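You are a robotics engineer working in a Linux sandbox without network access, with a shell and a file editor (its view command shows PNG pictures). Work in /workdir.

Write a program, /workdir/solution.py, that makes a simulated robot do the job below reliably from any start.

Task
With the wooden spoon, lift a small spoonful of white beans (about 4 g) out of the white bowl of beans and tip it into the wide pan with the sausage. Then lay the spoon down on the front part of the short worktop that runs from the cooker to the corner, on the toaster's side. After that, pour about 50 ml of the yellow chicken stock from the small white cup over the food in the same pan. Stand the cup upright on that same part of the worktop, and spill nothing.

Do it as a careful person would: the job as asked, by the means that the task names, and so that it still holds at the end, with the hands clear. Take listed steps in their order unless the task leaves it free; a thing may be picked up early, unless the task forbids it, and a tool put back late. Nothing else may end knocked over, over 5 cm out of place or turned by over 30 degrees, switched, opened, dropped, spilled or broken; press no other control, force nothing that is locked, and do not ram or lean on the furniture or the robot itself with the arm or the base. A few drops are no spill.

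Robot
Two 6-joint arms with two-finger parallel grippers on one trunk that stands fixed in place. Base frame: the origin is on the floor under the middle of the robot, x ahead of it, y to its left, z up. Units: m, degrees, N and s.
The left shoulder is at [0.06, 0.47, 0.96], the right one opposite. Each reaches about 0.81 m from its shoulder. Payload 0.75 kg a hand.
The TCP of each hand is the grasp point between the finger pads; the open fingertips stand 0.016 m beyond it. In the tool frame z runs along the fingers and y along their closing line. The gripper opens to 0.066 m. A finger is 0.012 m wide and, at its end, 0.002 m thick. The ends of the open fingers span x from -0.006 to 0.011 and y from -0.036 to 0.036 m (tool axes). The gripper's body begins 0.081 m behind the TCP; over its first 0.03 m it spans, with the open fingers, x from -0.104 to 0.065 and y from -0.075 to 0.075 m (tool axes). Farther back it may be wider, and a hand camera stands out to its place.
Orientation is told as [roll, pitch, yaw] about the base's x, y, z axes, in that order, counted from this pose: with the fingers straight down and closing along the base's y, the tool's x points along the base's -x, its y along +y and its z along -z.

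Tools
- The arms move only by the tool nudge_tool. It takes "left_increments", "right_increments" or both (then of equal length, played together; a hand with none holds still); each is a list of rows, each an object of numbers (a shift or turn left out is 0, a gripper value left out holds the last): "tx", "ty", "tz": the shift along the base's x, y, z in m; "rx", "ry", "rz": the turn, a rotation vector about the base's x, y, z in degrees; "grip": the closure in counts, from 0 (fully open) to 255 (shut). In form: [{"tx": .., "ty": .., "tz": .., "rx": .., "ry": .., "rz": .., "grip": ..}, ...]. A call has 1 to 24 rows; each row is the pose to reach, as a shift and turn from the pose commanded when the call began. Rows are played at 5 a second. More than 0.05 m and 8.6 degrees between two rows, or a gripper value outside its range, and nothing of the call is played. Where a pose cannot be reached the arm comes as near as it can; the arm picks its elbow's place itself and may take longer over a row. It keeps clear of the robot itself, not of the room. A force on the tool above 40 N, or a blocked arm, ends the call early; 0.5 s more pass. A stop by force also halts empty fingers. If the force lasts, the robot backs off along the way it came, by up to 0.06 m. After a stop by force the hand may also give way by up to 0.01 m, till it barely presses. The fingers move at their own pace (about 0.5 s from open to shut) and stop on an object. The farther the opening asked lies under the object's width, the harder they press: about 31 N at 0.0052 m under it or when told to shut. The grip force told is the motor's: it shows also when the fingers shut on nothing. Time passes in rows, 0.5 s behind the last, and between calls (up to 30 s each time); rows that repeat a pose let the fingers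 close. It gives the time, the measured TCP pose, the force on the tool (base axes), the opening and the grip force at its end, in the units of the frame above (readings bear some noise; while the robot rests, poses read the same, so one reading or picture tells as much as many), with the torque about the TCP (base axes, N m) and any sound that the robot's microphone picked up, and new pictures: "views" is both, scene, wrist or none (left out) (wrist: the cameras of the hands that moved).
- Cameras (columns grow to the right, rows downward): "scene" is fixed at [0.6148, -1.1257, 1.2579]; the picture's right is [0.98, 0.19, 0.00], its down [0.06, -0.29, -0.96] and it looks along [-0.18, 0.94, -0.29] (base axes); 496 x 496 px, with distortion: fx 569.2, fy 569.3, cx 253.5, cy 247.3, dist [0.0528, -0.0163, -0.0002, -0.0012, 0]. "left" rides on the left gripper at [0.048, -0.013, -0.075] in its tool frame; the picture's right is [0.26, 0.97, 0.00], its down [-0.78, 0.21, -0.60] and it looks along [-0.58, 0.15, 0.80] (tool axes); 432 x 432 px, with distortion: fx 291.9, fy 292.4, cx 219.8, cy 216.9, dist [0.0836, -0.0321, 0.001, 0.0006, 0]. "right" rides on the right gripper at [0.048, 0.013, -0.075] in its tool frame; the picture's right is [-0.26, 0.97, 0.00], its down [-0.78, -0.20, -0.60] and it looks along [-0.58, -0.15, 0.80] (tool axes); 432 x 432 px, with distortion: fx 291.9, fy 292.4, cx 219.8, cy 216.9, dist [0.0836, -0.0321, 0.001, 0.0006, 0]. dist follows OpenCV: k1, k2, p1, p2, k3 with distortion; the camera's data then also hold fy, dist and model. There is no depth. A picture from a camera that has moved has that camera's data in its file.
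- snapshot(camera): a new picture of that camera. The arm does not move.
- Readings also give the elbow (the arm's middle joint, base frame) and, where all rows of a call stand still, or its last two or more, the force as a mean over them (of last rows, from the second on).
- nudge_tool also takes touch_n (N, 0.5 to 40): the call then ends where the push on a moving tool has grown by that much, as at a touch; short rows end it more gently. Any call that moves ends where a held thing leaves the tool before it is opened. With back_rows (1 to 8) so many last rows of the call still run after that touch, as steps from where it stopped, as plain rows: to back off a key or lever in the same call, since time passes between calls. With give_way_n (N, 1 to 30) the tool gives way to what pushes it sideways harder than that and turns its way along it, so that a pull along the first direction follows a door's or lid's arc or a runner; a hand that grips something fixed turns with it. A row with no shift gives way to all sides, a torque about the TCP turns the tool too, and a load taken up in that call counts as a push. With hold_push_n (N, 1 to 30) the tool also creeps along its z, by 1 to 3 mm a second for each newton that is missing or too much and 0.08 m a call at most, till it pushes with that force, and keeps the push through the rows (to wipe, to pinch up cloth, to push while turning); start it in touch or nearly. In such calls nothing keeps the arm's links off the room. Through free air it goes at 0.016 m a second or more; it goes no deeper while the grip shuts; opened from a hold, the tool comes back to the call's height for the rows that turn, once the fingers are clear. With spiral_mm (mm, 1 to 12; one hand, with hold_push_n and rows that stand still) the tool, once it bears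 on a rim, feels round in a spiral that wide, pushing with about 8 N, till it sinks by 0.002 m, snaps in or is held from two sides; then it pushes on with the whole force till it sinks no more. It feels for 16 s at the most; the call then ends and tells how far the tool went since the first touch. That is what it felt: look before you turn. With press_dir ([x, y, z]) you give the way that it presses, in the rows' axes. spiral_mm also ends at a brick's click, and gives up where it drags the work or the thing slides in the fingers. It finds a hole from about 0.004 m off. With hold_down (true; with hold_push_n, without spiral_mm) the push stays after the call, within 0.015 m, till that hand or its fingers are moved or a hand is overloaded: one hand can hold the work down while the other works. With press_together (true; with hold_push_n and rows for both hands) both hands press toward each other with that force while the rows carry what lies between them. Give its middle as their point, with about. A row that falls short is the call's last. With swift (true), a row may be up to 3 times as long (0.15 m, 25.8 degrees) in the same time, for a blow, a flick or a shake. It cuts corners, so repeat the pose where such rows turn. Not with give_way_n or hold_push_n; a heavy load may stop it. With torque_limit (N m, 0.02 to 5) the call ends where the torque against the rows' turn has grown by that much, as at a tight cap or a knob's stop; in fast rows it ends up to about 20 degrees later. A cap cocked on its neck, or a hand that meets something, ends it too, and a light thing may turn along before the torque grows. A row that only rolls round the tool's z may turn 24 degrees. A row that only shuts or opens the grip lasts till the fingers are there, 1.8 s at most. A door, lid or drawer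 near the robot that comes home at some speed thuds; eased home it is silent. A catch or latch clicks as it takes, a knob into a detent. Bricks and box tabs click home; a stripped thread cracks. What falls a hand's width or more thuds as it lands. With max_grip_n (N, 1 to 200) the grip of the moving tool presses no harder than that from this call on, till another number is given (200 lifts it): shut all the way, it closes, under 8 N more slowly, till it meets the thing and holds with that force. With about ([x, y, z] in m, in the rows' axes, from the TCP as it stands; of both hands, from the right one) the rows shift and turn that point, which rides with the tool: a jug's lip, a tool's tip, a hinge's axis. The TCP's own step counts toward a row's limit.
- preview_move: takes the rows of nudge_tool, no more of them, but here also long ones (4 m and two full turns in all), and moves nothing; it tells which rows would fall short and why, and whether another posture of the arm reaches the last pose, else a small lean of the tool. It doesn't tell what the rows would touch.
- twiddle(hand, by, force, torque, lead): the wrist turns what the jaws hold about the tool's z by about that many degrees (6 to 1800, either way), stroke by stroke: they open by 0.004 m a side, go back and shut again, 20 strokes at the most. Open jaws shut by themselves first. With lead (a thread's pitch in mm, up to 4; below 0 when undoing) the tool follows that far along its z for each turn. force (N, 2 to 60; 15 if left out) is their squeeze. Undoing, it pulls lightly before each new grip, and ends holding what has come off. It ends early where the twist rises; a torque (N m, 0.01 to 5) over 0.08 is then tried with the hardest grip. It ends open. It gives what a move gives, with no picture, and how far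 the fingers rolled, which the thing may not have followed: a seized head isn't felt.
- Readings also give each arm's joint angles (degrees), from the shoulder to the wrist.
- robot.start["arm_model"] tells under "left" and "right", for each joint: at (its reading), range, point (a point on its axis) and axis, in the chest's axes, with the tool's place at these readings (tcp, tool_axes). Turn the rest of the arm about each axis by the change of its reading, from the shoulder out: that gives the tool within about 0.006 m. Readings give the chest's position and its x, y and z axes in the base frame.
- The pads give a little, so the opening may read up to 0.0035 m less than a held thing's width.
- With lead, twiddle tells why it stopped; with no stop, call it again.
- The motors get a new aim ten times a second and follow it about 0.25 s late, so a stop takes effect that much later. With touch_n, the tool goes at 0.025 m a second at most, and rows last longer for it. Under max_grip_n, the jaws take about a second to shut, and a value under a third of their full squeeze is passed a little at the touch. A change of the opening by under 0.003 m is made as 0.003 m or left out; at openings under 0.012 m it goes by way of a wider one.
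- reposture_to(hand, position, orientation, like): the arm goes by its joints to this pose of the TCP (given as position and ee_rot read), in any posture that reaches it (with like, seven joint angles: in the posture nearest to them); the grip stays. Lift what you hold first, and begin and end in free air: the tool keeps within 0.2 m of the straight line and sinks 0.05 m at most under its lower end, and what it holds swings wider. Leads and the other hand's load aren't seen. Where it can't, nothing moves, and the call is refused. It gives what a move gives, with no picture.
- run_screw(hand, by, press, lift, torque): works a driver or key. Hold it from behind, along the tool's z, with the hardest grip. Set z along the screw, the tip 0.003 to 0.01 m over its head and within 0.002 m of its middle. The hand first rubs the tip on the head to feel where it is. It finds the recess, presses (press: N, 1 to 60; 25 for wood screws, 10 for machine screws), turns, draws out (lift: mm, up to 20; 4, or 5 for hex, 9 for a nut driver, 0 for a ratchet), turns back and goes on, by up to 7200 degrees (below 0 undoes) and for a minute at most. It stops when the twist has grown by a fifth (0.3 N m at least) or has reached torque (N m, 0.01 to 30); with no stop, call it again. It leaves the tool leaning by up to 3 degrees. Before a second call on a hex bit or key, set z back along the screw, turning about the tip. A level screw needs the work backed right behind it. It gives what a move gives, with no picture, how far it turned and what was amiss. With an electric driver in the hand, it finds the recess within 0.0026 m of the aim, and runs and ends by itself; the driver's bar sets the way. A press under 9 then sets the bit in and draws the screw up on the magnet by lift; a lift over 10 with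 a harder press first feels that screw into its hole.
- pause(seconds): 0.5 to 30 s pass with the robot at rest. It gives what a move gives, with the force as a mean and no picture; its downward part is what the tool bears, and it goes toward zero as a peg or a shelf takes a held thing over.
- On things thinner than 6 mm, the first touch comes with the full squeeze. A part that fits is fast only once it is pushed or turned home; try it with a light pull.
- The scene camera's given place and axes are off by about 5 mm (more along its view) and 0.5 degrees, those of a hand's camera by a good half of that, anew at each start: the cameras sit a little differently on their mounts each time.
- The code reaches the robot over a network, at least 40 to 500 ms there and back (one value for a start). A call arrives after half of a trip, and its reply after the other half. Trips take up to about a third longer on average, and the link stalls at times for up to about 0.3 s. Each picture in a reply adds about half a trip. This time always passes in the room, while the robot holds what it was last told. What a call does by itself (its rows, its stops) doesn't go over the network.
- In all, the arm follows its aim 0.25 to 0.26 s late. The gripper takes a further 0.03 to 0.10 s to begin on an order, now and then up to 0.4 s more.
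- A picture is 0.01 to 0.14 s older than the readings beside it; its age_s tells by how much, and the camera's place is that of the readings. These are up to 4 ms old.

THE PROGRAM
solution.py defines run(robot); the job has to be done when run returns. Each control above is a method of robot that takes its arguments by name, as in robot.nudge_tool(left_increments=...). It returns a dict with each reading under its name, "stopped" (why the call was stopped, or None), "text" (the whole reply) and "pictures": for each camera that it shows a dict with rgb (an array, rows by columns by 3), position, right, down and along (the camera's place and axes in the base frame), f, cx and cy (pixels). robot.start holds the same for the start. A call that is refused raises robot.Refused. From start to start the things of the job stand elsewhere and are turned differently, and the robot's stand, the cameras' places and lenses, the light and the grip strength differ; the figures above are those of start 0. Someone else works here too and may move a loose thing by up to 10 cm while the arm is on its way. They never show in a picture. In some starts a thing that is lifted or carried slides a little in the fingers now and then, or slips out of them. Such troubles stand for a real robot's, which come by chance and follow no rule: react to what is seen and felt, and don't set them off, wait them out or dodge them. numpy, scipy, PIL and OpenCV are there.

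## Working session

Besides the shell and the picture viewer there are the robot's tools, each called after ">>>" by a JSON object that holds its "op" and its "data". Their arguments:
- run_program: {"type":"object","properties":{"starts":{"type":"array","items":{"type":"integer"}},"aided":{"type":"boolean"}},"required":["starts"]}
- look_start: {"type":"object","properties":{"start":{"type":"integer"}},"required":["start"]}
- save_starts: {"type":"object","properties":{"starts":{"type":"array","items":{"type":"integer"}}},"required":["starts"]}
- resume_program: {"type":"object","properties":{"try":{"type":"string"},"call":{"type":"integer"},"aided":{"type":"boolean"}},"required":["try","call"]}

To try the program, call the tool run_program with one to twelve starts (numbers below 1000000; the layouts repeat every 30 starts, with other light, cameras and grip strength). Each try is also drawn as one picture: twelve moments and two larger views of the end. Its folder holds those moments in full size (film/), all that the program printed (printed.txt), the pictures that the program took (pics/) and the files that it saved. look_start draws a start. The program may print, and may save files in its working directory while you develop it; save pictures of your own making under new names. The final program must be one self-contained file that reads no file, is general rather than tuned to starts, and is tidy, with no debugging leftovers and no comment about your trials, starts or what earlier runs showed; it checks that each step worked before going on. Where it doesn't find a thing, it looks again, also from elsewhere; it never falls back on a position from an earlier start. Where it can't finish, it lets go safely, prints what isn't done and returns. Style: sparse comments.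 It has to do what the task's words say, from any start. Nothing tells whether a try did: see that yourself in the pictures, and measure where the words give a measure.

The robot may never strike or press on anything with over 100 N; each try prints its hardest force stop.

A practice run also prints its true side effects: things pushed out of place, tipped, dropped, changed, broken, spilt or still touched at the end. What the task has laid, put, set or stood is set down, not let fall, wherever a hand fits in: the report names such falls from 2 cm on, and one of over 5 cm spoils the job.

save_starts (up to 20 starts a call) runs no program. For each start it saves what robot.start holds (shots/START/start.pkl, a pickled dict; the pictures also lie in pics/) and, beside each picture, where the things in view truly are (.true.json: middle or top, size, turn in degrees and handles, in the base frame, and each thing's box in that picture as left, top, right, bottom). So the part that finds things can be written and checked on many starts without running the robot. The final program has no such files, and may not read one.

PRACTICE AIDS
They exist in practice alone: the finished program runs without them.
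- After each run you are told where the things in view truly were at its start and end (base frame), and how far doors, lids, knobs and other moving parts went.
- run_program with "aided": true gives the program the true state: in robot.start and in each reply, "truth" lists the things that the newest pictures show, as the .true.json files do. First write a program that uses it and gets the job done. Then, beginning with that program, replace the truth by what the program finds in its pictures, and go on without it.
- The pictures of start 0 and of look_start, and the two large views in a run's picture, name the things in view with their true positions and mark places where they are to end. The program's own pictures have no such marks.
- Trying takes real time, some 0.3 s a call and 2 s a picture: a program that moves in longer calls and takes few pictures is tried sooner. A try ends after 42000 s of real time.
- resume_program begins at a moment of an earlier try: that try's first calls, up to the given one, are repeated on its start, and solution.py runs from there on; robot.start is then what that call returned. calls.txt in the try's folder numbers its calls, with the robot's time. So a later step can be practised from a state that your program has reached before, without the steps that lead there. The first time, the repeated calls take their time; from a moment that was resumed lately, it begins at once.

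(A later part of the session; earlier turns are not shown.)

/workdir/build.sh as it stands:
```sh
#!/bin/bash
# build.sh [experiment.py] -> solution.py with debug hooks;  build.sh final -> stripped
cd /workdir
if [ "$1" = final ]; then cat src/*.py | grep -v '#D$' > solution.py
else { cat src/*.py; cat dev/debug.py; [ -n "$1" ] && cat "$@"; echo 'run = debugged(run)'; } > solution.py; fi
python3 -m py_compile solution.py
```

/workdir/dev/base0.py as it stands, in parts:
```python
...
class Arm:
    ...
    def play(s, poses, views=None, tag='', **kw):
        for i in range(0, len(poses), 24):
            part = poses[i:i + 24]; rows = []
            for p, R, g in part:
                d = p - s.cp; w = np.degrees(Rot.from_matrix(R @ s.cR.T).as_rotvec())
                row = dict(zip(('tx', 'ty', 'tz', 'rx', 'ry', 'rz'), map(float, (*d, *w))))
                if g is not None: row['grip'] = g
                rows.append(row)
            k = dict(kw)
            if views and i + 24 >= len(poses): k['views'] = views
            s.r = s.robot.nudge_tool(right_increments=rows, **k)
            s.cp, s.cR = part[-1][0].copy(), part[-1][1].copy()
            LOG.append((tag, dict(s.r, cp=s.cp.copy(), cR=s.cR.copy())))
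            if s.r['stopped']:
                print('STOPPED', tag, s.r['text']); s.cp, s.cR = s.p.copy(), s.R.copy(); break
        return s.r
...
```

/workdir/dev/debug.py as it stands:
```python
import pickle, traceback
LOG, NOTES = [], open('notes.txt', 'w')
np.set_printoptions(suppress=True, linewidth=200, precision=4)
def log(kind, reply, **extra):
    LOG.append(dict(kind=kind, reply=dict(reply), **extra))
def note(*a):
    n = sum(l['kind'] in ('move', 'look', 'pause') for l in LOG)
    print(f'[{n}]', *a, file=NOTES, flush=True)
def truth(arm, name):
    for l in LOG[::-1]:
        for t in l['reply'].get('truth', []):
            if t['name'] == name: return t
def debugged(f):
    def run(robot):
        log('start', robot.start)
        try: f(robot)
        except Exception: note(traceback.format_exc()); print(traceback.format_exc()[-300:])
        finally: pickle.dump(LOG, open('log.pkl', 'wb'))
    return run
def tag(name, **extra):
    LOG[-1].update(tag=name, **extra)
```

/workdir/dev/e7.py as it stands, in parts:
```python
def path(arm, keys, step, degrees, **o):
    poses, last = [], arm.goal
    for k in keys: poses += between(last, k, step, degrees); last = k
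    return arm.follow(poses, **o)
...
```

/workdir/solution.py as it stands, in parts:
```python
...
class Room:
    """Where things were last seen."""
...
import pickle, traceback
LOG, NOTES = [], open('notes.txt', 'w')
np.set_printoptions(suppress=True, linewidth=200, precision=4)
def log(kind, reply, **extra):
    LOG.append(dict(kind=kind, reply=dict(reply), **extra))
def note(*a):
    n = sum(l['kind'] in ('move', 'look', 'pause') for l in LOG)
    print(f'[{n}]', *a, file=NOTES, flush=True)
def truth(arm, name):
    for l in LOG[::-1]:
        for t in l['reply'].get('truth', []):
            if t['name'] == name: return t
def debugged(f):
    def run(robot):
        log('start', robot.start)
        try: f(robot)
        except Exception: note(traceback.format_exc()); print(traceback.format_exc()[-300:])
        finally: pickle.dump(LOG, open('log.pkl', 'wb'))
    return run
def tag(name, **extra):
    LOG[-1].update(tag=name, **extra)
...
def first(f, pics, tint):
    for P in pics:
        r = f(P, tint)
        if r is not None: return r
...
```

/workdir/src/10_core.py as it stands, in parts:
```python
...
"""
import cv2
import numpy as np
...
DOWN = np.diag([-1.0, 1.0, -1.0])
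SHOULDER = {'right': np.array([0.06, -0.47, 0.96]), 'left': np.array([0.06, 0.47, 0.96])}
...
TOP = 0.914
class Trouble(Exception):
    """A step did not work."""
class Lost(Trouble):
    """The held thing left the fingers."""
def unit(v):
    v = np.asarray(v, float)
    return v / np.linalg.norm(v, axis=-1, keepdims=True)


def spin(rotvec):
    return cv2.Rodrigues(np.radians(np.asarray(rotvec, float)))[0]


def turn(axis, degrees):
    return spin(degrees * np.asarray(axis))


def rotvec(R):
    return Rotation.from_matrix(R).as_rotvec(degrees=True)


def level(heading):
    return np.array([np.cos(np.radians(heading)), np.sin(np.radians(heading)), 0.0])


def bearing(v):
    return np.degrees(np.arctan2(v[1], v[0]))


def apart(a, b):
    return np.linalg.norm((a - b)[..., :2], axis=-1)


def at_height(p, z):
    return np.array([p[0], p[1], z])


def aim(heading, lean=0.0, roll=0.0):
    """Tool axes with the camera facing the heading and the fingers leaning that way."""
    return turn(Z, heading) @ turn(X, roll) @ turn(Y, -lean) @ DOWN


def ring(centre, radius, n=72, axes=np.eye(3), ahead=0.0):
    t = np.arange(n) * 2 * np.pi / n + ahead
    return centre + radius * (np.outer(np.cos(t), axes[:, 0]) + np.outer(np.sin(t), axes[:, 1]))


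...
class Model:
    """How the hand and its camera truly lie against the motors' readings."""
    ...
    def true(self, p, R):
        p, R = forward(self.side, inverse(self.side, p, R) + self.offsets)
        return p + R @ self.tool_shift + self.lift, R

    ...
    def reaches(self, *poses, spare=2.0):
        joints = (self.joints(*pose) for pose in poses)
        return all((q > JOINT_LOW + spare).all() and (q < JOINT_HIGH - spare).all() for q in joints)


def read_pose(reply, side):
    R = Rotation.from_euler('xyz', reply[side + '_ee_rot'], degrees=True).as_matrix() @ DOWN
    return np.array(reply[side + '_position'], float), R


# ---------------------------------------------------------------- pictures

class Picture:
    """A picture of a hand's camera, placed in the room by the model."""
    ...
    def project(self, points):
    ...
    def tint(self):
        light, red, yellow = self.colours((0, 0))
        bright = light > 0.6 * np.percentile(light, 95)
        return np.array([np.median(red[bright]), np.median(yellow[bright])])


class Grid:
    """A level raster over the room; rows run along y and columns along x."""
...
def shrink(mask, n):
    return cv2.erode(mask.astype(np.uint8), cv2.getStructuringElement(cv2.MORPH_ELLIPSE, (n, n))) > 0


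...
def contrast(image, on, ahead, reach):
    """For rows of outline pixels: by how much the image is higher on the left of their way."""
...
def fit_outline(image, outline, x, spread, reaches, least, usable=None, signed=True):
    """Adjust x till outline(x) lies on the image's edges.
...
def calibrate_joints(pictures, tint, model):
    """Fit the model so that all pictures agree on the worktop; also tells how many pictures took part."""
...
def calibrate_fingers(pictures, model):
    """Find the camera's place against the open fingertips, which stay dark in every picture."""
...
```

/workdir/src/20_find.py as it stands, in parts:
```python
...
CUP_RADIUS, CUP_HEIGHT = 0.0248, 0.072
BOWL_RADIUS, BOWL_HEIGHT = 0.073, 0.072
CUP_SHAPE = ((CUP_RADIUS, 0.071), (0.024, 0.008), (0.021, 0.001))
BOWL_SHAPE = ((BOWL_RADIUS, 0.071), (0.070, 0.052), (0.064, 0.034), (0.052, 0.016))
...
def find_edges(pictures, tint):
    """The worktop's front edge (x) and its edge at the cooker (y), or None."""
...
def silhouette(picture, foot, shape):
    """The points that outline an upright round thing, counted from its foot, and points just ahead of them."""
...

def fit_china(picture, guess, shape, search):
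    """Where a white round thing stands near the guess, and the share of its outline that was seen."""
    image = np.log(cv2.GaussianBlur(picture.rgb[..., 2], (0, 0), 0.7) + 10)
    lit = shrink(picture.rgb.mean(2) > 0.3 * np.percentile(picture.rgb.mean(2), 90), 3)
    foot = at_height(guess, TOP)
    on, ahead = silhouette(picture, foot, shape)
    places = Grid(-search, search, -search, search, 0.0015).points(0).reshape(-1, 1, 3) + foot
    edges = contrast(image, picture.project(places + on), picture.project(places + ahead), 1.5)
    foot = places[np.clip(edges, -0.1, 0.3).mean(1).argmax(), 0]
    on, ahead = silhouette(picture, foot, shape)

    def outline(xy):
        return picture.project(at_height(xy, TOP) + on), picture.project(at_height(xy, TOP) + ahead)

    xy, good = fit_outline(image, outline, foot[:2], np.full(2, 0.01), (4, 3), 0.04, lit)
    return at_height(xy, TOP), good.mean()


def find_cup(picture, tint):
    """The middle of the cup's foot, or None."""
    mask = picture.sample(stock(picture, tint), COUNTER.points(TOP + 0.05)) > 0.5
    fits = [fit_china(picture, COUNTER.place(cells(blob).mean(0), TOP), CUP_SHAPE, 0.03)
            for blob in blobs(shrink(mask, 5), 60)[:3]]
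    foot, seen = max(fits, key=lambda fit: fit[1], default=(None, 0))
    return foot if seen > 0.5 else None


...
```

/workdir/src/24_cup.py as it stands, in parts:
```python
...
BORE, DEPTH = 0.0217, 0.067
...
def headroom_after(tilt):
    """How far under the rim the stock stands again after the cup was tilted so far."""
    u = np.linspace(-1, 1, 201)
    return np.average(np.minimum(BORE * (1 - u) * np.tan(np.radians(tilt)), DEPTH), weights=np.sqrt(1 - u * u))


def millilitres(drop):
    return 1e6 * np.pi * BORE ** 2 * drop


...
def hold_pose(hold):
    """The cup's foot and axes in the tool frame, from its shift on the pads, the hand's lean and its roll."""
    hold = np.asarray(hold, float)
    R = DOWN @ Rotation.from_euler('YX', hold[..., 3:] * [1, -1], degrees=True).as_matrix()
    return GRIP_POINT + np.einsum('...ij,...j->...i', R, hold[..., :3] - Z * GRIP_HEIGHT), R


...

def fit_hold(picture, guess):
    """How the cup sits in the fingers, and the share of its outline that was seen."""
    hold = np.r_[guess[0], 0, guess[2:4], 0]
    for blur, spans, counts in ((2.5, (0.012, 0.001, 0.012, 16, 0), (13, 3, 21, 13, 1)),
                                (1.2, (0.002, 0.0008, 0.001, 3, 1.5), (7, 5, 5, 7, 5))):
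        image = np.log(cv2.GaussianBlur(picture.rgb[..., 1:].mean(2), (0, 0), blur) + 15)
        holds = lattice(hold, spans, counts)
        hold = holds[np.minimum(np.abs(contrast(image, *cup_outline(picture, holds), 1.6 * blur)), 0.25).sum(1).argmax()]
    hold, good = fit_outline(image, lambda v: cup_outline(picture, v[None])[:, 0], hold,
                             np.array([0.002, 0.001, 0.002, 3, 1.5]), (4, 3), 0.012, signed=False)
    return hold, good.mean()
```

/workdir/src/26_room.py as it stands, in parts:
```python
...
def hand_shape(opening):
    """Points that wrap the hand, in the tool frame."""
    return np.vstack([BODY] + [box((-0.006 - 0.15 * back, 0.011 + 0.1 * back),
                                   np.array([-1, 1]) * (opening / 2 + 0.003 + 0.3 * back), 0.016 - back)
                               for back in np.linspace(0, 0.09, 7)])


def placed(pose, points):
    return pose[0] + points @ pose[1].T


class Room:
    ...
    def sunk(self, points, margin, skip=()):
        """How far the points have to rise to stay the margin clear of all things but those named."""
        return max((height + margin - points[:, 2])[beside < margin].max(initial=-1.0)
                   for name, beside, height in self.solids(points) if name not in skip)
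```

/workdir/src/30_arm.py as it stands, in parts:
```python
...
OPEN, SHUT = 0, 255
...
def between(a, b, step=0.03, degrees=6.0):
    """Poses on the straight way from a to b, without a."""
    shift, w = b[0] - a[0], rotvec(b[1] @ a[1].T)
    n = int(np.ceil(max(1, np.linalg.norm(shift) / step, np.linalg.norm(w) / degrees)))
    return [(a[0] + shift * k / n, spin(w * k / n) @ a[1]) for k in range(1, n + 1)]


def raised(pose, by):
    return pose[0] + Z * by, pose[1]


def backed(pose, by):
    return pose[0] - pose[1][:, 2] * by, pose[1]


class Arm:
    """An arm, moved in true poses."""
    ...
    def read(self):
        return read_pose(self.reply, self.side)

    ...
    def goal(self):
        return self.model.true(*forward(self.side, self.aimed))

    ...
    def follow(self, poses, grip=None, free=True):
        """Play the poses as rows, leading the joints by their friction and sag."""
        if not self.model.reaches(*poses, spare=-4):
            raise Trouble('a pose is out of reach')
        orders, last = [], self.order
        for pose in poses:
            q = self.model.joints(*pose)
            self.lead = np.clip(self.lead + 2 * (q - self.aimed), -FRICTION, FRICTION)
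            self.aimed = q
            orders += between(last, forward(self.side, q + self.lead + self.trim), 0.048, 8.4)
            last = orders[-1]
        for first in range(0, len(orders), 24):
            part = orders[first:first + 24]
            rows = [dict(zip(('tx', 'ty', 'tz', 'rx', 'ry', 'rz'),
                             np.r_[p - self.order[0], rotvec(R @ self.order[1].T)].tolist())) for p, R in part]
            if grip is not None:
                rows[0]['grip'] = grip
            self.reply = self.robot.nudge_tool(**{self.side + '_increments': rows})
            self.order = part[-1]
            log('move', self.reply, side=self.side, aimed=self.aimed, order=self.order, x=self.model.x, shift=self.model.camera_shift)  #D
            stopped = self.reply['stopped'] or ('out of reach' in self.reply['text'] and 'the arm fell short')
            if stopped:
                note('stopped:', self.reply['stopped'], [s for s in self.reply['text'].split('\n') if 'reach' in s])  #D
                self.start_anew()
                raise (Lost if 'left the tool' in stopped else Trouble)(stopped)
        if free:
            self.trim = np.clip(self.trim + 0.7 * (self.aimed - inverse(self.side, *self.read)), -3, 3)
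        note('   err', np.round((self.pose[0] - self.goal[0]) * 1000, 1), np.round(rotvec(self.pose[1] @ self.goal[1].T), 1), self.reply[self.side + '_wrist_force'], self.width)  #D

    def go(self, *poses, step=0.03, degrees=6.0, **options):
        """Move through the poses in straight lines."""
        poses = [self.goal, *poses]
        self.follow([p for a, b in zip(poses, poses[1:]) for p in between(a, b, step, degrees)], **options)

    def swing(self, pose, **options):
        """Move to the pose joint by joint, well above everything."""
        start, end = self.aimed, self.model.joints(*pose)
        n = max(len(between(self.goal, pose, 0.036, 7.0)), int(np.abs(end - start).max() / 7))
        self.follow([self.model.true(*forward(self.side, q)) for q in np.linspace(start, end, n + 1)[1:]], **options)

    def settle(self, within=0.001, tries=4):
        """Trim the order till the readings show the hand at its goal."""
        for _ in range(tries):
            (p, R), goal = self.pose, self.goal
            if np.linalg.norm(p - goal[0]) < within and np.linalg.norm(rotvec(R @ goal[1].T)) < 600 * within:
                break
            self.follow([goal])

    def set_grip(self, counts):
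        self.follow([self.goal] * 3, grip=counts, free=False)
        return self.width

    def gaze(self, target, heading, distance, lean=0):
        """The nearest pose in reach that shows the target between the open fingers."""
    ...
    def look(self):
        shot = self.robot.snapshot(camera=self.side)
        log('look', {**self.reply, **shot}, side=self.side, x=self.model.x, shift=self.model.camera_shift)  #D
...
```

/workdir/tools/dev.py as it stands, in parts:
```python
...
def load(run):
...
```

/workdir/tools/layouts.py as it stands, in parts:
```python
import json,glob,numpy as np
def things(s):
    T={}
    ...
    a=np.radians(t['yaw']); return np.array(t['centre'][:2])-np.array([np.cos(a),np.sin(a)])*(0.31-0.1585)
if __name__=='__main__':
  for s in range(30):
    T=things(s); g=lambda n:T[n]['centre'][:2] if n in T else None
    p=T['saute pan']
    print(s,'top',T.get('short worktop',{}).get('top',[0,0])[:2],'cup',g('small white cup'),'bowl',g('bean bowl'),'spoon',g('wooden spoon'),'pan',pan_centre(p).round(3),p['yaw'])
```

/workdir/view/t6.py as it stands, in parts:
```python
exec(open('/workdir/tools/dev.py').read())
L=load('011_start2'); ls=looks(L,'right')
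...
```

View /workdir/view/a.png

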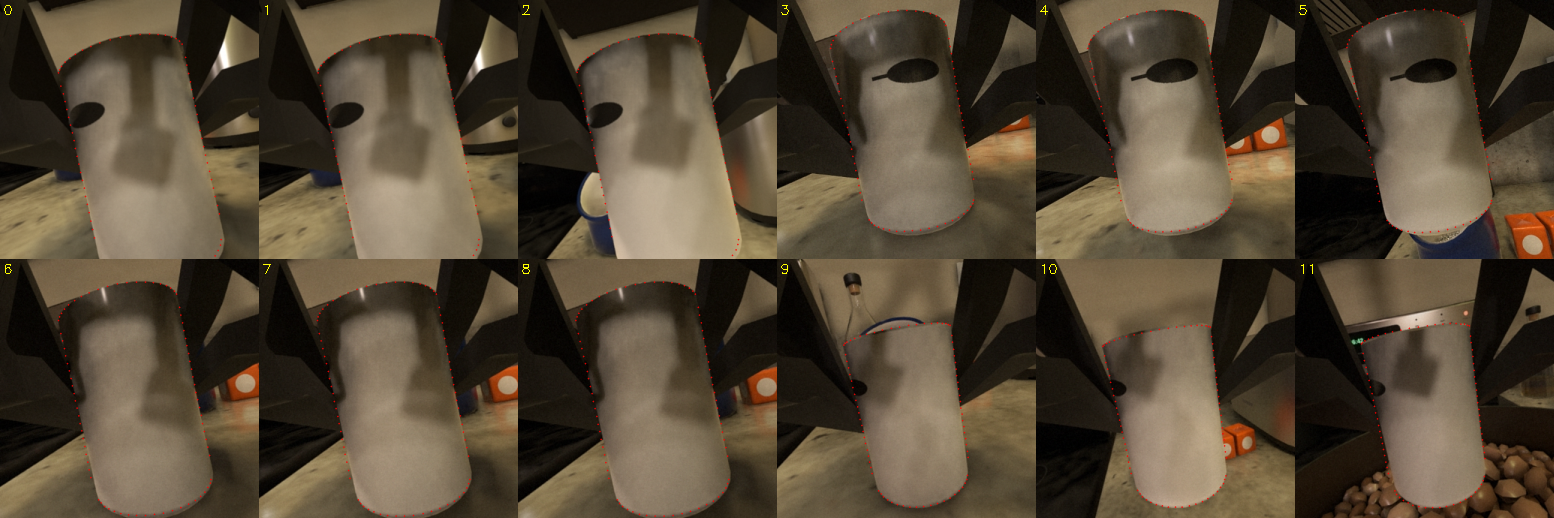

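```bash
cd /workdir && python3 - <<'E'
s=open('src/30_arm.py').read()
s=s.replace('''    def settle(self''','''    def arc(self, start, end, step=0.02, degrees=4.0):
        """Poses from start to end round the shoulder, all in reach, or None."""
        (a, b), base = (pose[0] - SHOULDER[self.side] for pose in (start, end)), SHOULDER[self.side]
        sweep = bearing(b) - bearing(a)
        b, w = turn(Z, -sweep) @ b, rotvec(turn(Z, -sweep) @ end[1] @ start[1].T)
        for lag in (1, 2, 0.5):
            n = int(max(2, apart(start[0], end[0]) / step, np.linalg.norm(w) / degrees * max(lag, 1 / lag)))
            poses = [(base + turn(Z, sweep * s) @ (a + (b - a) * s), turn(Z, sweep * s) @ spin(w * s ** lag) @ start[1])
                     for s in 0.5 - 0.5 * np.cos(np.linspace(0, np.pi, n + 4)[1:])]
            if self.model.reaches(*poses, spare=-2):
                return poses
        return None

    def carry(self, pose):
        """Move a load smoothly to the pose, well above everything."""
        poses = self.arc(self.goal, pose)
        if poses is None:
            raise Trouble('no way to carry the load is in reach')
        self.follow(poses)

    def settle(self''')
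open('src/30_arm.py','w').write(s)
s=open('src/20_find.py').read()
a=s.index("def fit_china"); b=s.index("def find_cup")
s=s[:a]+'''def fit_china(picture, guess, shape, search):
    """Where a white round thing stands near the guess, and the share of its outline that was seen."""
    image = np.log(cv2.GaussianBlur(picture.rgb[..., 2], (0, 0), 0.7) + 10)
    lit = shrink(picture.rgb.mean(2) > 0.3 * np.percentile(picture.rgb.mean(2), 90), 3)
    foot = at_height(guess, TOP)
    on, ahead = silhouette(picture, foot, shape)
    places = Grid(-search, search, -search, search, 0.0015).points(0).reshape(-1, 1, 3) + foot
    edges = contrast(image, picture.project(places + on), picture.project(places + ahead), 1.5)
    foot = places[np.clip(edges, -0.1, 0.3).mean(1).argmax(), 0]
    on, ahead = silhouette(picture, foot, shape)

    def outline(xy):
        return picture.project(at_height(xy, TOP) + on), picture.project(at_height(xy, TOP) + ahead)

    xy, good = fit_outline(image, outline, foot[:2], np.full(2, 0.01), (4, 3), 0.04, lit)
    return at_height(xy, TOP), good.mean()


'''+s[b:]
open('src/20_find.py','w').write(s)
E
cat > src/40_job.py <<'E'


# ---------------------------------------------------------------- the job

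SURVEY = [(np.array(p), aim(*angles)) for p, angles in (
    ((0.33, -0.36, 1.15), (0, -6)), ((0.33, -0.27, 1.10), (-40, 0)), ((0.36, -0.2, 1.10), (-70, 10)),
    ((0.38, -0.33, 1.12), (-30, -15)), ((0.28, -0.42, 1.07), (15, 10)), ((0.33, -0.55, 1.10), (65, 0, 10)),
    ((0.33, -0.2, 1.15), (45, -5)))]
PAN_VIEWS = [(np.array(p), aim(*angles)) for p, angles in (
    ((0.33, -0.08, 1.16), (45, 18)), ((0.40, -0.12, 1.18), (60, 20)), ((0.27, -0.02, 1.18), (20, 20)))]
FINDERS = {'spoon': find_spoon, 'bowl': find_bowl, 'cup': find_cup, 'pan': find_food}


def radial(p, side='right'):
    return bearing(p - SHOULDER[side])


def middle(found):
    return found[0] - found[1] * 0.06 if isinstance(found, tuple) else found


class Cook:
    """The two arms and what is known of the room."""

    def __init__(self, robot):
        self.robot, self.arm, self.helper = robot, Arm(robot, 'right'), Arm(robot, 'left')
        self.room = self.tint = None

    def survey(self):
        arm = self.arm
        pictures = [Picture(arm.reply, arm.model)]
        self.tint = pictures[0].tint()
        for shift in (0, 0.04):
            for p, R in SURVEY:
                arm.swing((p + X * shift, R))
                pictures.append(arm.look())
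                tag('survey')  #D
            model, linked = calibrate_joints(pictures, self.tint, calibrate_fingers(pictures, arm.model))
            edges = find_edges(pictures, self.tint)
            note('model', linked, model.x, edges)  #D
            if linked >= 6 and edges:
                break
        else:
            raise Trouble('the worktop was not recognised')
        arm.model, self.room = model, Room(*edges)
        for name in ('spoon', 'bowl', 'cup'):
            sightings = (FINDERS[name](picture, self.tint) for picture in pictures)
            setattr(self.room, name, next((found for found in sightings if found is not None), None))
        self.locate('pan')

    def views(self, name):
        """Poses from which to look for the thing, the likeliest first."""
        known = getattr(self.room, name)
        if name == 'pan':
            yield from PAN_VIEWS
        elif known is not None:
            heading = bearing(known[1]) if name == 'spoon' else radial(known)
            for aside, distance in ((0, 0.2), (-35, 0.23), (35, 0.23)):
                try:
                    yield self.arm.gaze(at_height(middle(known), 0.96), heading + aside, distance, -3)
                except Trouble:
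                    pass
        yield from SURVEY

    def locate(self, name):
        """Look for the thing; tells the picture that showed it."""
        for pose in self.views(name):
            self.arm.swing(pose, grip=OPEN)
            picture = self.arm.look()
            found = FINDERS[name](picture, self.tint)
            tag(name); note(name, found)  #D
            if found is not None:
                setattr(self.room, name, found)
                return picture
        raise Trouble(f'the {name} is not to be seen')

    def watch(self, name):
        """Look at the thing till two looks agree; tells the last picture."""
        last = None
        for _ in range(6):
            picture = self.locate(name)
            place = middle(getattr(self.room, name))
            if last is not None and apart(place, last) < 0.004:
                return picture
            last = place
        raise Trouble(f'the {name} does not stay in one place')
E
cat > src/60_stock.py <<'E'


class Stock:
    """Pouring from the cup."""

    WANTED, SLACK = 50, 6
    CARRY = 1.012
    SHAPE = np.vstack([ring(Z * h, CUP_RADIUS, 16) for h in (0.002, 0.036, CUP_HEIGHT)])

    def __init__(self, cook):
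        self.cook, self.arm, self.room = cook, cook.arm, cook.room
        self.hold = self.seen_hold = self.full = None
        self.poured = 0

    def hand_for(self, foot, R, hold=None):
        """The hand's pose that puts the cup at the foot with these axes."""
        at, axes = hold_pose(self.hold if hold is None else hold)
        return foot - R @ axes.T @ at, R @ axes.T

    def approach(self, foot, heading, hold):
        """Poses from the hover down to the grip."""
        grip = self.hand_for(foot, turn(Z, heading), hold)
        hover = backed(grip, 0.08)[0], aim(heading, hold[3] - 20)
        return [hover, *between(hover, backed(grip, 0.035), 0.03, 10), grip]

    def stance(self, feet, holds):
        """The place, heading and hold that leave the hand the most room, or None."""
        hand, model = hand_shape(0.066), self.arm.model
        for margin, leans in ((0.02, 1), (0.012, 2), (0.008, 4), (0.004, 4), (0.001, 4)):
            for hold, foot, aside in product(holds[:leans], feet, sorted(range(-120, 121, 8), key=lambda a: abs(a + 28))):
                poses = self.approach(foot, radial(foot) + aside, hold)
                lifted = raised(poses[-1], self.CARRY - TOP)
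                if (all(self.room.sunk(placed(pose, hand), margin, ['cup']) <= 0 for pose in poses[::-1])
                        and model.reaches(*poses, lifted, raised(poses[0], 0.03), spare=4)):
                    note('stance', margin, foot, aside, hold)  #D
                    return foot, radial(foot) + aside, hold
        raise Trouble('there is no room for the hand at the cup')

    def gauge(self):
        """Find the standing cup and how far the stock stands under its rim."""
        depths = [headroom(self.cook.watch('cup'), self.cook.tint, self.room.cup)]
        for aside in (-30, 30, 0):
            if sum(d is not None for d in depths) >= 2:
                break
            self.arm.swing(self.arm.gaze(self.room.cup + Z * 0.05, radial(self.room.cup) + aside, 0.18, -15))
            depths.append(headroom(self.arm.look(), self.cook.tint, self.room.cup))
            tag('gauge', cup=self.room.cup)  #D
        depths = [d for d in depths if d is not None]
        note('GAUGE', depths)  #D
        return np.mean(depths) if depths else None

    def take(self):
        arm, room = self.arm, self.room
        for _ in range(5):
            foot, heading, hold = self.stance([room.cup], [np.array([0, 0, 0, lean, 0.0]) for lean in (55, 48, 40, 30)])
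            hover, *inward, grip = self.approach(foot, heading, hold)
            arm.swing(raised(hover, 0.03), grip=OPEN)
            arm.go(hover)
            arm.settle(0.003, 2)
            found, seen = fit_china(arm.look(), foot, CUP_SHAPE, 0.015)
            tag('hover', cup=foot); note('hover', found, seen)  #D
            if seen > 0.4 and apart(found, foot) < 0.01:
                *inward, grip = self.approach(found, heading, hold)[1:]
                arm.go(*inward, step=0.02)
                arm.go(grip, step=0.012)
                arm.settle(0.002)
                self.seen_hold, seen = fit_hold(arm.look(), hold, 0.008)
                tag('straddle'); note('straddle', self.seen_hold, seen); rel(arm, 'open', 'small white cup')  #D
                if seen > 0.35 and 0.036 < arm.set_grip(SHUT) < 0.05:
                    self.hold, self.seen_hold = self.seen_hold, np.full(5, np.inf)
                    self.check_hold()
                    self.hold = np.r_[self.hold[:3], np.degrees(np.arccos(-arm.pose[1][2, 2])), 0]
                    room.cup = None
                    return
                arm.set_grip(OPEN)
                arm.go(*inward[::-1], hover, step=0.02)
            arm.go(raised(hover, 0.03))
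            self.cook.watch('cup')
        raise Trouble('the cup could not be gripped')

    def check_hold(self):
        """Look how the cup sits in the fingers; tells whether it has slid."""
        hold, seen = fit_hold(self.arm.look(), self.hold)
        tag('held'); note('hold', hold, seen); rel(self.arm, 'held', 'small white cup')  #D
        if self.arm.width < 0.02:
            raise Lost('the cup left the fingers')
        slid = seen > 0.4 and (np.abs(hold - self.seen_hold) > [0.002, 1, 0.002, 3.5, 90]).any()
        if slid:
            self.hold, self.seen_hold = np.r_[hold[:4], 0], hold
        return slid

    def tilted(self, plan, tilt):
        """The hand's pose with the cup tilted so far and its lip as low over the food as is safe."""
        spot, heading, way = plan
        tip = turn(np.cross(Z, way), tilt)
        foot, R = at_height(spot, 0.985) - tip @ (way * CUP_RADIUS + Z * CUP_HEIGHT), tip @ turn(Z, heading)
        pose = self.hand_for(foot, R)
        points = np.vstack([placed(pose, hand_shape(0.045)), placed((foot, R), self.SHAPE)])
        return raised(pose, max(0, self.room.sunk(points, 0.011)) + V['extra'])

    def plan_pour(self, final):
        """The spot, the hand's heading and the way to tip that keep the lip low and near the pan's middle."""
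        pan, plans = self.room.pan, []
        out = radial(pan)
        for (heading, way), aside in product(((-10, -85), (-20, -80), (-30, -80), (-40, -85), (-50, -85)), (-0.02, 0, 0.02, 0.04)):
            for back in np.arange(0, 0.116, 0.005):
                plan = pan - level(out) * back + level(out + 90) * aside, out + heading, level(out + way)
                poses = []
                for tilt in (final, 50, 35, 20, 0):
                    poses.append(self.tilted(plan, tilt))
                    if not self.arm.model.reaches(poses[-1], spare=1):
                        break
                else:
                    plans.append((np.mean([p[2] for p, _ in poses[:3]]) + 0.3 * apart(plan[0], pan), plan))
                    break
        if not plans:
            raise Trouble('the pan is out of reach')
        return min(plans, key=lambda plan: plan[0])[1]

    def upright(self, foot=None, heading=None):
        """The hand's pose with the cup upright at carrying height, by default where it is now."""
        foot = placed(self.arm.goal, hold_pose(self.hold)[0]) if foot is None else foot
        heading = bearing(self.arm.goal[1][:, 1]) - 90 if heading is None else heading
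        return self.hand_for(at_height(foot, self.CARRY), turn(Z, heading))

    def pour(self, depth, final):
        """Carry the cup to the pan and tilt it to the final angle, checking its seat on the way."""
        arm = self.arm
        plan = self.plan_pour(final)
        note('PLAN', 'final', final, 'off', apart(plan[0], self.room.pan), 'heading', plan[1] - radial(self.room.pan), [round(placed(self.tilted(plan, t), hold_pose(self.hold)[0] + hold_pose(self.hold)[1] @ (turn(Z, -plan[1]) @ plan[2] * CUP_RADIUS + Z * CUP_HEIGHT))[2], 3) for t in (35, 50, final)])  #D
        arm.go(self.upright(), step=0.015)
        self.check_hold()
        arm.carry(self.upright(plan[0] - plan[2] * CUP_RADIUS, plan[1]))
        onset = np.degrees(np.arctan(depth / BORE))
        tilt = 0
        for stop in (0, onset - 6, max(onset, final - 10), final, final):
            if self.check_hold() or stop > tilt:
                rate = 4 if stop < onset else V['rate']
                arm.go(*[self.tilted(plan, t) for t in np.r_[np.arange(tilt, stop, rate), stop]], step=0.012, degrees=5)
                arm.settle(0.004, 1)
            tilt = stop
            self.cook.helper.look(); tag('pour')  #D
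        self.cook.robot.pause(seconds=1)
        arm.go(*[self.tilted(plan, t) for t in np.linspace(final, 0, 12)], degrees=7)
        arm.go(self.upright())

    def stand(self):
        """Set the cup down on a free spot of the worktop's front part."""
        arm, room = self.arm, self.room
        self.check_hold()
        spots = Grid(room.front + 0.07, room.front + 0.24, room.side - 0.46, room.side - 0.07, 0.02).points(TOP).reshape(-1, 3)
        spots = [s for s in spots[np.argsort(apart(spots, np.array([room.front + 0.18, room.side - 0.11, 0])))]
                 if room.sunk(ring(s, CUP_RADIUS, 16), 0.025) <= 0]
        foot, heading, _ = self.stance(spots[:40], [self.hold])
        arm.carry(self.upright(foot, heading))
        for height in (0.03, 0.008):
            self.check_hold()
            arm.go(self.hand_for(foot + Z * height, turn(Z, heading)), step=0.015)
        arm.settle(0.002, 2)
        self.check_hold()
        hover, *inward, grip = self.approach(foot, heading, self.hold)
        arm.go(raised(grip, -0.001), step=0.003, free=False)
        rel(arm, 'down', 'small white cup')  #D
        arm.set_grip(OPEN)
        rel(arm, 'free', 'small white cup')  #D
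        self.hold, room.cup = None, foot
        arm.go(*inward[::-1], hover, raised(hover, 0.03), step=0.02)

    def serve(self):
        self.full = depth = self.gauge()
        if depth is None:
            raise Trouble('the stock in the cup is not to be seen')
        for _ in range(3):
            wanted = min(self.full + self.WANTED / millilitres(1), DEPTH - 0.001)
            final = brentq(lambda tilt: headroom_after(tilt) - wanted, 10, 89.9)
            self.cook.locate('pan')
            self.take()
            self.pour(depth, final)
            self.stand()
            depth = self.gauge() or wanted
            self.poured = millilitres(depth - self.full)
            note('RESULT', self.poured)  #D
            if self.poured > self.WANTED - self.SLACK:
                return
E
sed -i 's/^import cv2$/from itertools import product\n\nimport cv2/' src/10_core.py
python3 - <<'E'
s=open('/workdir/src/24_cup.py').read()
s=s.replace("def fit_hold(picture, guess):","def fit_hold(picture, guess, play=0.001):").replace("(0.012, 0.001, 0.012, 16, 0), (13, 3, 21, 13, 1))","(0.012, play, 0.012, 16, 0), (13, 1 + round(2000 * play), 21, 13, 1))")
open('/workdir/src/24_cup.py','w').write(s)
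E
cat > dev/common.py <<'E'
import random, json
V = {k: random.SystemRandom().choice(v) for k, v in json.load(open('/workdir/dev/variant.json')).items()}
def rel(arm, tag, name='wooden spoon'):
    t = truth(arm, name); p, R = arm.pose
    if t: note('TRUE', tag, arm.reply['clock'], 'w', arm.width, 'd', np.round((np.array(t['centre']) - p) @ R * 1000, 1), 'tilt', t['tilt'], t['foot_top_z'], t['centre'])
E
cat > dev/e9.py <<'E'
def run(robot):
    print(V)
    cook = Cook(robot); cook.survey()
    cook.helper.swing(cook.helper.gaze(at_height(cook.room.pan, 0.96), radial(cook.room.pan, 'left') - 10, 0.38, 10))
    Stock(cook).serve()
E
echo '{"extra":[0],"rate":[2.0]}' > dev/variant.json
cat > tools/dry.py <<'E'
"""dry.py [-m] LAYOUTS : run solution.py against a kinematic mock, perception stubbed by the truth"""
import sys, os, io, re, traceback, pickle, multiprocessing as mp
sys.path.insert(0,'/workdir/tools')
from layouts import things
import numpy as np
def one(arg):
    s, seed = arg
    os.makedirs(f'/tmp/dry/{s}_{seed}',exist_ok=True); os.chdir(f'/tmp/dry/{s}_{seed}')
    G={'__name__':'sol'}; exec(compile(open('/workdir/solution.py').read().replace('run = debugged(run)',''),'solution.py','exec'),G)
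    import cv2; cv2.setNumThreads(1)
    g=type('g',(),{k:staticmethod(v) if callable(v) and not isinstance(v,type) else v for k,v in G.items() if not k.startswith('__')})
    T=things(s); rng=np.random.default_rng(seed*100+s); TOP=g.TOP
    start=pickle.load(open(f'/workdir/shots/{s}/start.pkl','rb'))
    sp=T['wooden spoon']; c=np.array(sp['centre']); way=g.unit((c-sp['handles'][0])*[1,1,0])
    p=T['saute pan']; c2=np.array(p['centre']); d=g.unit((np.array(p['handles'][0])-c2)*[1,1,0])
    ph=T.get('phone'); front=(T['short worktop']['top'][0]-0.17) if 'short worktop' in T else (0.35 if s in(16,19) else 0.30); side=(T['short worktop']['top'][1]+0.255) if 'short worktop' in T else -0.135
    W=dict(spoon=(g.at_height(c+way*0.1255,TOP+0.011),way),bowl=g.at_height(T['bean bowl']['centre'],TOP),cup=g.at_height(T['small white cup']['centre'],TOP),pan=g.at_height(c2-d*0.111,0.944))
    def room(skip=None):
        r=g.Room(front,side)
        for k,v in W.items(): setattr(r,k,None if k==skip else v)
        return r
    if seed:
        k=['spoon','bowl','cup','pan'][seed%4]
        for _ in range(500):
            sh=g.level(rng.uniform(0,360))*rng.uniform(0.04,0.1)
            if k=='spoon': new=(W[k][0]+sh,way); pts=new[0]+np.vstack([np.outer(np.linspace(-.29,.03,20),way),g.ring(np.zeros(3),0.026,8)])
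            else: new=W[k]+sh; pts=g.ring(new,{'bowl':.073,'cup':.025,'pan':.157}[k],24)
            if k=='pan':
                if new[1]-0.157>side and new[0]-0.157>front-0.03: W[k]=new; break
            elif room(k).sunk(pts,0.008)<=0 and pts[:,0].min()>front and pts[:,1].max()<side: W[k]=new; break
    off=np.r_[rng.normal(0,[.5,.6,2.5,1,2.5]),0,0,rng.normal(0,[.003,.002,.003,.004])]
    class Robot:
        class Refused(Exception): pass
        def __init__(s): s.start=start; s.r={k:v for k,v in start.items()}; s.worst=(-1,None); s.rows=0; s.calls=0; s.held=None
        def nudge_tool(s,**k):
            side='right' if 'right_increments' in k else 'left'; rows=k[side+'_increments']; assert 1<=len(rows)<=24
            p0,R0=g.read_pose(s.r,side); last=np.zeros(6); s.r=dict(s.r); s.calls+=1
            for r in rows:
                v=np.array([r[n] for n in('tx','ty','tz','rx','ry','rz')]); s.rows+=1
                assert np.linalg.norm((v-last)[:3])<=0.05 and np.linalg.norm(g.rotvec(g.spin(v[3:])@g.spin(last[3:]).T))<=8.6,'row too long'; last=v
                if 'grip' in r:
                    w=0.066*(1-r['grip']/255); tp=M[side].true(p0,R0)[0]
                    if r['grip']>230 and side=='right':
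                        s.held=s.held or ('cup' if g.apart(tp,W['cup'])<0.03 else 'spoon'); w=0.043 if s.held=='cup' else 0.006 if tp[2]>0.95 else 0.009
                    elif side=='right' and s.held and (w>0.03 or s.held=='cup'):
                        if s.held=='cup': W['cup']=g.at_height(g.placed(M[side].true(p0,R0),g.GRIP_POINT),TOP); S['poured']=True
                        else: R=M[side].true(p0,R0)[1]; wy=g.unit(-R[:,0]*[1,1,0]); W['spoon']=(g.at_height(tp+wy*0.11,TOP+0.011),wy)
                        s.held=None
                    s.r[side+'_width']=w
                pose=M[side].true(p0+v[:3],g.spin(v[3:])@R0)
                sk=room(s.held).sunk(g.placed(pose,g.hand_shape(s.r[side+'_width'])),0.0,['spoon'] if pose[0][2]<0.945 else [])
                if sk>s.worst[0]: s.worst=(round(sk,3),[f.name for f in traceback.extract_stack() if f.filename=='solution.py'][1:-1])
            s.r[side+'_position']=(p0+v[:3]).tolist(); s.r[side+'_ee_rot']=g.Rotation.from_matrix(g.spin(v[3:])@R0@g.DOWN.T).as_euler('xyz',degrees=True).tolist()
            s.r.update(stopped=None,text='',truth=[]); return s.r
        def snapshot(s,camera):
            s.calls+=1; p,R=g.read_pose(s.r,camera); p0,R0=g.read_pose(start,camera); l=dict(start['pictures'][camera]); D=R@R0.T
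            l['position']=p+D@(np.array(l['position'])-p0)
            for k in('right','down','along'): l[k]=D@l[k]
            return {'pictures':{camera:l}}
        def pause(s,seconds): return s.r
    M={'right':g.Model('right',off),'left':g.Model('left')}; S={}; R=Robot()
    def visible(P,pt): u=P.project(pt); return (u>15).all() and (u<417).all()
    for k in W: G['FINDERS'][k]=lambda P,t,k=k: W[k] if visible(P,g.middle(W[k])) else None
    G.update(calibrate_joints=lambda *a:(M['right'],8),calibrate_fingers=lambda p,m:m,find_edges=lambda *a:(front,side),
        headroom=lambda *a:0.049 if S.get('poured') else 0.015, fit_china=lambda P,gs,shape,*a:(W['cup' if shape is G['CUP_SHAPE'] else 'bowl'],0.8),
        fit_hold=lambda P,h,*a:(np.array(h,float),0.7),fit_seat=lambda P,t,h,*a:(np.array(h,float),0.7),bean_level=lambda *a:0.955,find_food=lambda *a:W['pan'],log=lambda *a,**k:None,tag=lambda *a,**k:None,print=lambda *a:out.append(' '.join(map(str,a))))
    if os.path.exists('/workdir/tools/dry_stubs.py'): exec(open('/workdir/tools/dry_stubs.py').read(),{**globals(),**locals()})
    out=[]
    try: G['run'](R); res='ok'
    except Exception as e: res=repr(e)+' '+str([(f.name,f.lineno) for f in traceback.extract_tb(e.__traceback__)][2:])
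    notes=open('notes.txt').read() if os.path.exists('notes.txt') else ''
    return s,seed,res,R.worst,R.rows,R.calls,notes,out
if __name__=='__main__':
    seeds=eval(sys.argv[2]) if len(sys.argv)>2 else [0]; pat=sys.argv[3] if len(sys.argv)>3 else None
    with mp.Pool() as pool: Rs=pool.map(one,[(s,k) for k in seeds for s in eval(sys.argv[1])],1)
    bad=0
    for s,seed,res,worst,rows,calls,notes,out in Rs:
        extra=[re.sub(r'np.float64\(([^)]*)\)',r'\1',l) for l in notes.split('\n') if pat and re.search(pat,l)]
        extra=[re.sub(r'(\.\d{3})\d+',r'\1',l[l.index(']')+2:]) for l in extra]
        fail=res!='ok' or worst[0]>0 or any('not done' in o.lower() for o in out); bad+=fail
        if fail or extra: print(s,seed,res[:250],worst if worst[0]>0 else '',[o for o in out if 'not done' in o.lower()] or '',*extra)
    print(len(Rs),'runs',bad,'bad; rows',np.mean([r[4] for r in Rs]).round(),'calls',np.mean([r[5] for r in Rs]).round())
E
./build.sh dev/common.py dev/e9.py; nproc; time OMP_NUM_THREADS=1 python3 tools/dry.py 'range(30)' '[0]' PLAN
```

```text
2
0 0 TypeError("one.<locals>.<lambda>() got an unexpected keyword argument 'file'") [('survey', 861), ('swing', 780), ('follow', 769), ('note', 1104)]  
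1 0 TypeError("one.<locals>.<lambda>() got an unexpected keyword argument 'file'") [('survey', 861), ('swing', 780), ('follow', 769), ('note', 1104)]  
2 0 TypeError("one.<locals>.<lambda>() got an unexpected keyword argument 'file'") [('survey', 861), ('swing', 780), ('follow', 769), ('note', 1104)]  
3 0 TypeError("one.<locals>.<lambda>() got an unexpected keyword argument 'file'") [('survey', 861), ('swing', 780), ('follow', 769), ('note', 1104)]  
4 0 TypeError("one.<locals>.<lambda>() got an unexpected keyword argument 'file'") [('survey', 861), ('swing', 780), ('follow', 769), ('note', 1104)]  
5 0 TypeError("one.<locals>.<lambda>() got an unexpected keyword argument 'file'") [('survey', 861), ('swing', 780), ('follow', 769), ('note', 1104)]  
6 0 TypeError("one.<locals>.<lambda>() got an unexpected keyword argument 'file'") [('survey', 861), ('swing', 780), ('follow', 769), ('note', 1104)]  
7 0 TypeError("one.<locals>.<lambda>() got an unexpected keyword argument 'file'") [('survey', 861), ('swing', 780), ('follow', 769), ('note', 1104)]  
8 0 TypeError("one.<locals>.<lambda>() got an unexpected keyword argument 'file'") [('survey', 861), ('swing', 780), ('follow', 769), ('note', 1104)]  
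9 0 TypeError("one.<locals>.<lambda>() got an unexpected keyword argument 'file'") [('survey', 861), ('swing', 780), ('follow', 769), ('note', 1104)]  
10 0 TypeError("one.<locals>.<lambda>() got an unexpected keyword argument 'file'") [('survey', 861), ('swing', 780), ('follow', 769), ('note', 1104)]  
11 0 TypeError("one.<locals>.<lambda>() got an unexpected keyword argument 'file'") [('survey', 861), ('swing', 780), ('follow', 769), ('note', 1104)]  
12 0 TypeError("one.<locals>.<lambda>() got an unexpected keyword argument 'file'") [('survey', 861), ('swing', 780), ('follow', 769), ('note', 1104)]  
13 0 TypeError("one.<locals>.<lambda>() got an unexpected keyword argument 'file'") [('survey', 861), ('swing', 780), ('follow', 769), ('note', 1104)]  
14 0 TypeError("one.<locals>.<lambda>() got an unexpected keyword argument 'file'") [('survey', 861), ('swing', 780), ('follow', 769), ('note', 1104)]  
15 0 TypeError("one.<locals>.<lambda>() got an unexpected keyword argument 'file'") [('survey', 861), ('swing', 780), ('follow', 769), ('note', 1104)]  
16 0 TypeError("one.<locals>.<lambda>() got an unexpected keyword argument 'file'") [('survey', 861), ('swing', 780), ('follow', 769), ('note', 1104)]  
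17 0 TypeError("one.<locals>.<lambda>() got an unexpected keyword argument 'file'") [('survey', 861), ('swing', 780), ('follow', 769), ('note', 1104)]  
18 0 TypeError("one.<locals>.<lambda>() got an unexpected keyword argument 'file'") [('survey', 861), ('swing', 780), ('follow', 769), ('note', 1104)]  
19 0 TypeError("one.<locals>.<lambda>() got an unexpected keyword argument 'file'") [('survey', 861), ('swing', 780), ('follow', 769), ('note', 1104)]  
20 0 TypeError("one.<locals>.<lambda>() got an unexpected keyword argument 'file'") [('survey', 861), ('swing', 780), ('follow', 769), ('note', 1104)]  
21 0 TypeError("one.<locals>.<lambda>() got an unexpected keyword argument 'file'") [('survey', 861), ('swing', 780), ('follow', 769), ('note', 1104)]  
22 0 TypeError("one.<locals>.<lambda>() got an unexpected keyword argument 'file'") [('survey', 861), ('swing', 780), ('follow', 769), ('note', 1104)]  
23 0 TypeError("one.<locals>.<lambda>() got an unexpected keyword argument 'file'") [('survey', 861), ('swing', 780), ('follow', 769), ('note', 1104)]  
24 0 TypeError("one.<locals>.<lambda>() got an unexpected keyword argument 'file'") [('survey', 861), ('swing', 780), ('follow', 769), ('note', 1104)]  
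25 0 TypeError("one.<locals>.<lambda>() got an unexpected keyword argument 'file'") [('survey', 861), ('swing', 780), ('follow', 769), ('note', 1104)]  
26 0 TypeError("one.<locals>.<lambda>() got an unexpected keyword argument 'file'") [('survey', 861), ('swing', 780), ('follow', 769), ('note', 1104)]  
27 0 TypeError("one.<locals>.<lambda>() got an unexpected keyword argument 'file'") [('survey', 861), ('swing', 780), ('follow', 769), ('note', 1104)]  
28 0 TypeError("one.<locals>.<lambda>() got an unexpected keyword argument 'file'") [('survey', 861), ('swing', 780), ('follow', 769), ('note', 1104)]  
29 0 TypeError("one.<locals>.<lambda>() got an unexpected keyword argument 'file'") [('survey', 861), ('swing', 780), ('follow', 769), ('note', 1104)]  
30 runs 30 bad; rows 3.0 calls 1.0
real	0m1.058s
user	0m1.398s
sys	0m0.388s
```

```bash
cd /workdir && python3 - <<'E'
s=open('tools/dry.py').read()
s=s.replace("print=lambda *a:out.append(' '.join(map(str,a))))","print=lambda *a,**k:print(*a,**k) if k else out.append(' '.join(map(str,a))))")
s=s.replace("    bad=0\n","    bad=0; groups={}\n")
s=s.replace("        if fail or extra: print(s,seed,res[:250],worst if worst[0]>0 else '',[o for o in out if 'not done' in o.lower()] or '',*extra)\n",
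"        if fail or extra: groups.setdefault(' '.join(map(str,[res[:250],worst if worst[0]>0 else '',[o[:200] for o in out if 'not done' in o.lower()] or '',*extra])),[]).append(f'{s}' + (f'.{seed}' if seed else ''))\n    for k,v in list(groups.items())[:32]: print(','.join(v),k)\n")
open('tools/dry.py','w').write(s)
E
time OMP_NUM_THREADS=1 python3 tools/dry.py 'range(30)' '[0]' PLAN
```

```text
0 Trouble('no way to carry the load is in reach') [('serve', 1090), ('pour', 1045), ('carry', 799)]   PLAN final 68.706 off 0.072 heading -10.0 [1.024, 1.029, 1.033]
1 Trouble('the pan is out of reach') [('serve', 1090), ('pour', 1041), ('plan_pour', 1029)]  
2,5,7,9,27 ok   PLAN final 68.706 off 0.087 heading -40.0 [1.012, 1.001, 0.993]
3,12 ok   PLAN final 68.706 off 0.092 heading -40.0 [1.012, 1.001, 0.993]
4 ok (np.float64(0.001), ['serve', 'pour', 'go'])  PLAN final 68.706 off 0.0 heading -50.0 [1.012, 1.0, 0.985]
6 ok (np.float64(0.007), ['serve', 'pour', 'go'])  PLAN final 68.706 off 0.0 heading -40.0 [1.012, 1.0, 0.985]
8 ok   PLAN final 68.706 off 0.010 heading -20.0 [1.012, 1.0, 0.985]
10 Trouble('no way to carry the load is in reach') [('serve', 1090), ('pour', 1045), ('carry', 799)]   PLAN final 68.706 off 0.020 heading -10.0 [1.012, 1.0, 0.987]
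11 Trouble('no way to carry the load is in reach') [('serve', 1090), ('pour', 1045), ('carry', 799)]   PLAN final 68.706 off 0.005 heading -10.0 [1.012, 1.0, 0.987]
13 ok (np.float64(0.002), ['serve', 'pour', 'go'])  PLAN final 68.706 off 0.082 heading -40.0 [1.012, 1.0, 0.991]
14 Trouble('no way to carry the load is in reach') [('serve', 1090), ('pour', 1045), ('carry', 799)]   PLAN final 68.706 off 0.0 heading -10.0 [1.012, 1.0, 0.987]
15,19 ok   PLAN final 68.706 off 0.077 heading -20.0 [1.012, 1.004, 1.009]
16,24,25 ok   PLAN final 68.706 off 0.075 heading -10.0 [1.024, 1.029, 1.033]
17 ok   PLAN final 68.706 off 0.0 heading -10.0 [1.012, 1.0, 0.987]
18 Trouble('no way to carry the load is in reach') [('serve', 1090), ('pour', 1045), ('carry', 799)]   PLAN final 68.706 off 0.08 heading -40.0 [1.012, 1.001, 0.993]
20,22,28 ok   PLAN final 68.706 off 0.0 heading -20.0 [1.012, 1.0, 0.985]
21 ok   PLAN final 68.706 off 0.0 heading -50.0 [1.012, 1.0, 0.985]
23 ok   PLAN final 68.706 off 0.092 heading -20.0 [1.015, 1.017, 1.009]
26 ok (np.float64(0.006), ['serve', 'pour', 'go'])  PLAN final 68.706 off 0.0 heading -40.0 [1.012, 1.0, 0.985]
29 Trouble('no way to carry the load is in reach') [('serve', 1090), ('pour', 1045), ('carry', 799)]   PLAN final 68.706 off 0.010 heading -10.0 [1.012, 1.0, 0.987]
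30 runs 11 bad; rows 222.0 calls 65.0
real	0m7.532s
user	0m14.053s
sys	0m0.392s
```

```bash
cd /workdir && python3 - <<'E'
s=open('tools/dry.py').read()
s=s.replace("    out=[]\n","    out=[]; G['FRICTION'][:]=0\n")
open('tools/dry.py','w').write(s)
s=open('src/60_stock.py').read()
s=s.replace('''                else:
                    plans.append(''','''                else:
                    if not self.arm.model.reaches(self.above(plan), spare=0):
                        continue
                    plans.append(''')
s=s.replace('''    def pour(self, depth''','''    def above(self, plan):
        spot, heading, way = plan
        return self.upright(spot - way * CUP_RADIUS - level(radial(spot)) * 0.01, heading)

    def pour(self, depth''')
s=s.replace("arm.carry(self.upright(plan[0] - plan[2] * CUP_RADIUS, plan[1]))","arm.carry(self.above(plan))")
s=s.replace('''            self.take()
            self.pour''','''            self.take()
            if self.hold[3] < 45:
                self.stand()
                self.cook.watch('cup')
                self.take()
            self.pour''')
s=s.replace('''        arm.go(self.upright())

    def stand''','''        arm.go(self.above(plan))

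    def stand''')
s=s.replace('''        arm, room = self.arm, self.room
        self.check_hold()
        spots =''','''        arm, room = self.arm, self.room
        self.check_hold()
        arm.go(self.upright(), step=0.015)
        spots =''')
s=s.replace("ring(s, CUP_RADIUS, 16), 0.025) <= 0]","ring(s, CUP_RADIUS, 16), 0.045) <= 0]")
open('src/60_stock.py','w').write(s)
E
./build.sh dev/common.py dev/e9.py; OMP_NUM_THREADS=1 python3 tools/dry.py 'range(30)' '[0]' PLAN
```

```text
0 ok   PLAN final 68.706 off 0.072 heading -10.0 [1.024, 1.029, 1.033]
1,3,12 ok   PLAN final 68.706 off 0.092 heading -40.0 [1.012, 1.001, 0.993]
2,5,7,9,27 ok   PLAN final 68.706 off 0.087 heading -40.0 [1.012, 1.001, 0.993]
4,21 ok   PLAN final 68.706 off 0.0 heading -50.0 [1.012, 1.0, 0.985]
6,26 ok   PLAN final 68.706 off 0.0 heading -40.0 [1.012, 1.0, 0.985]
8 ok   PLAN final 68.706 off 0.010 heading -20.0 [1.012, 1.0, 0.985]
10 ok   PLAN final 68.706 off 0.025 heading -10.0 [1.012, 1.0, 0.987]
11 ok   PLAN final 68.706 off 0.010 heading -10.0 [1.012, 1.0, 0.987]
13 ok   PLAN final 68.706 off 0.082 heading -40.0 [1.012, 1.0, 0.991]
14,17 ok   PLAN final 68.706 off 0.0 heading -10.0 [1.012, 1.0, 0.987]
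15,19 ok   PLAN final 68.706 off 0.077 heading -20.0 [1.012, 1.004, 1.009]
16 ok   PLAN final 68.706 off 0.080 heading -10.0 [1.024, 1.029, 1.033]
18 ok   PLAN final 68.706 off 0.08 heading -40.0 [1.012, 1.001, 0.993]
20,22,28 ok   PLAN final 68.706 off 0.0 heading -20.0 [1.012, 1.0, 0.985]
23 ok   PLAN final 68.706 off 0.092 heading -20.0 [1.015, 1.017, 1.009]
24,25 ok   PLAN final 68.706 off 0.075 heading -10.0 [1.024, 1.029, 1.033]
29 ok   PLAN final 68.706 off 0.014 heading -10.0 [1.012, 1.0, 0.987]
30 runs 0 bad; rows 248.0 calls 69.0
```

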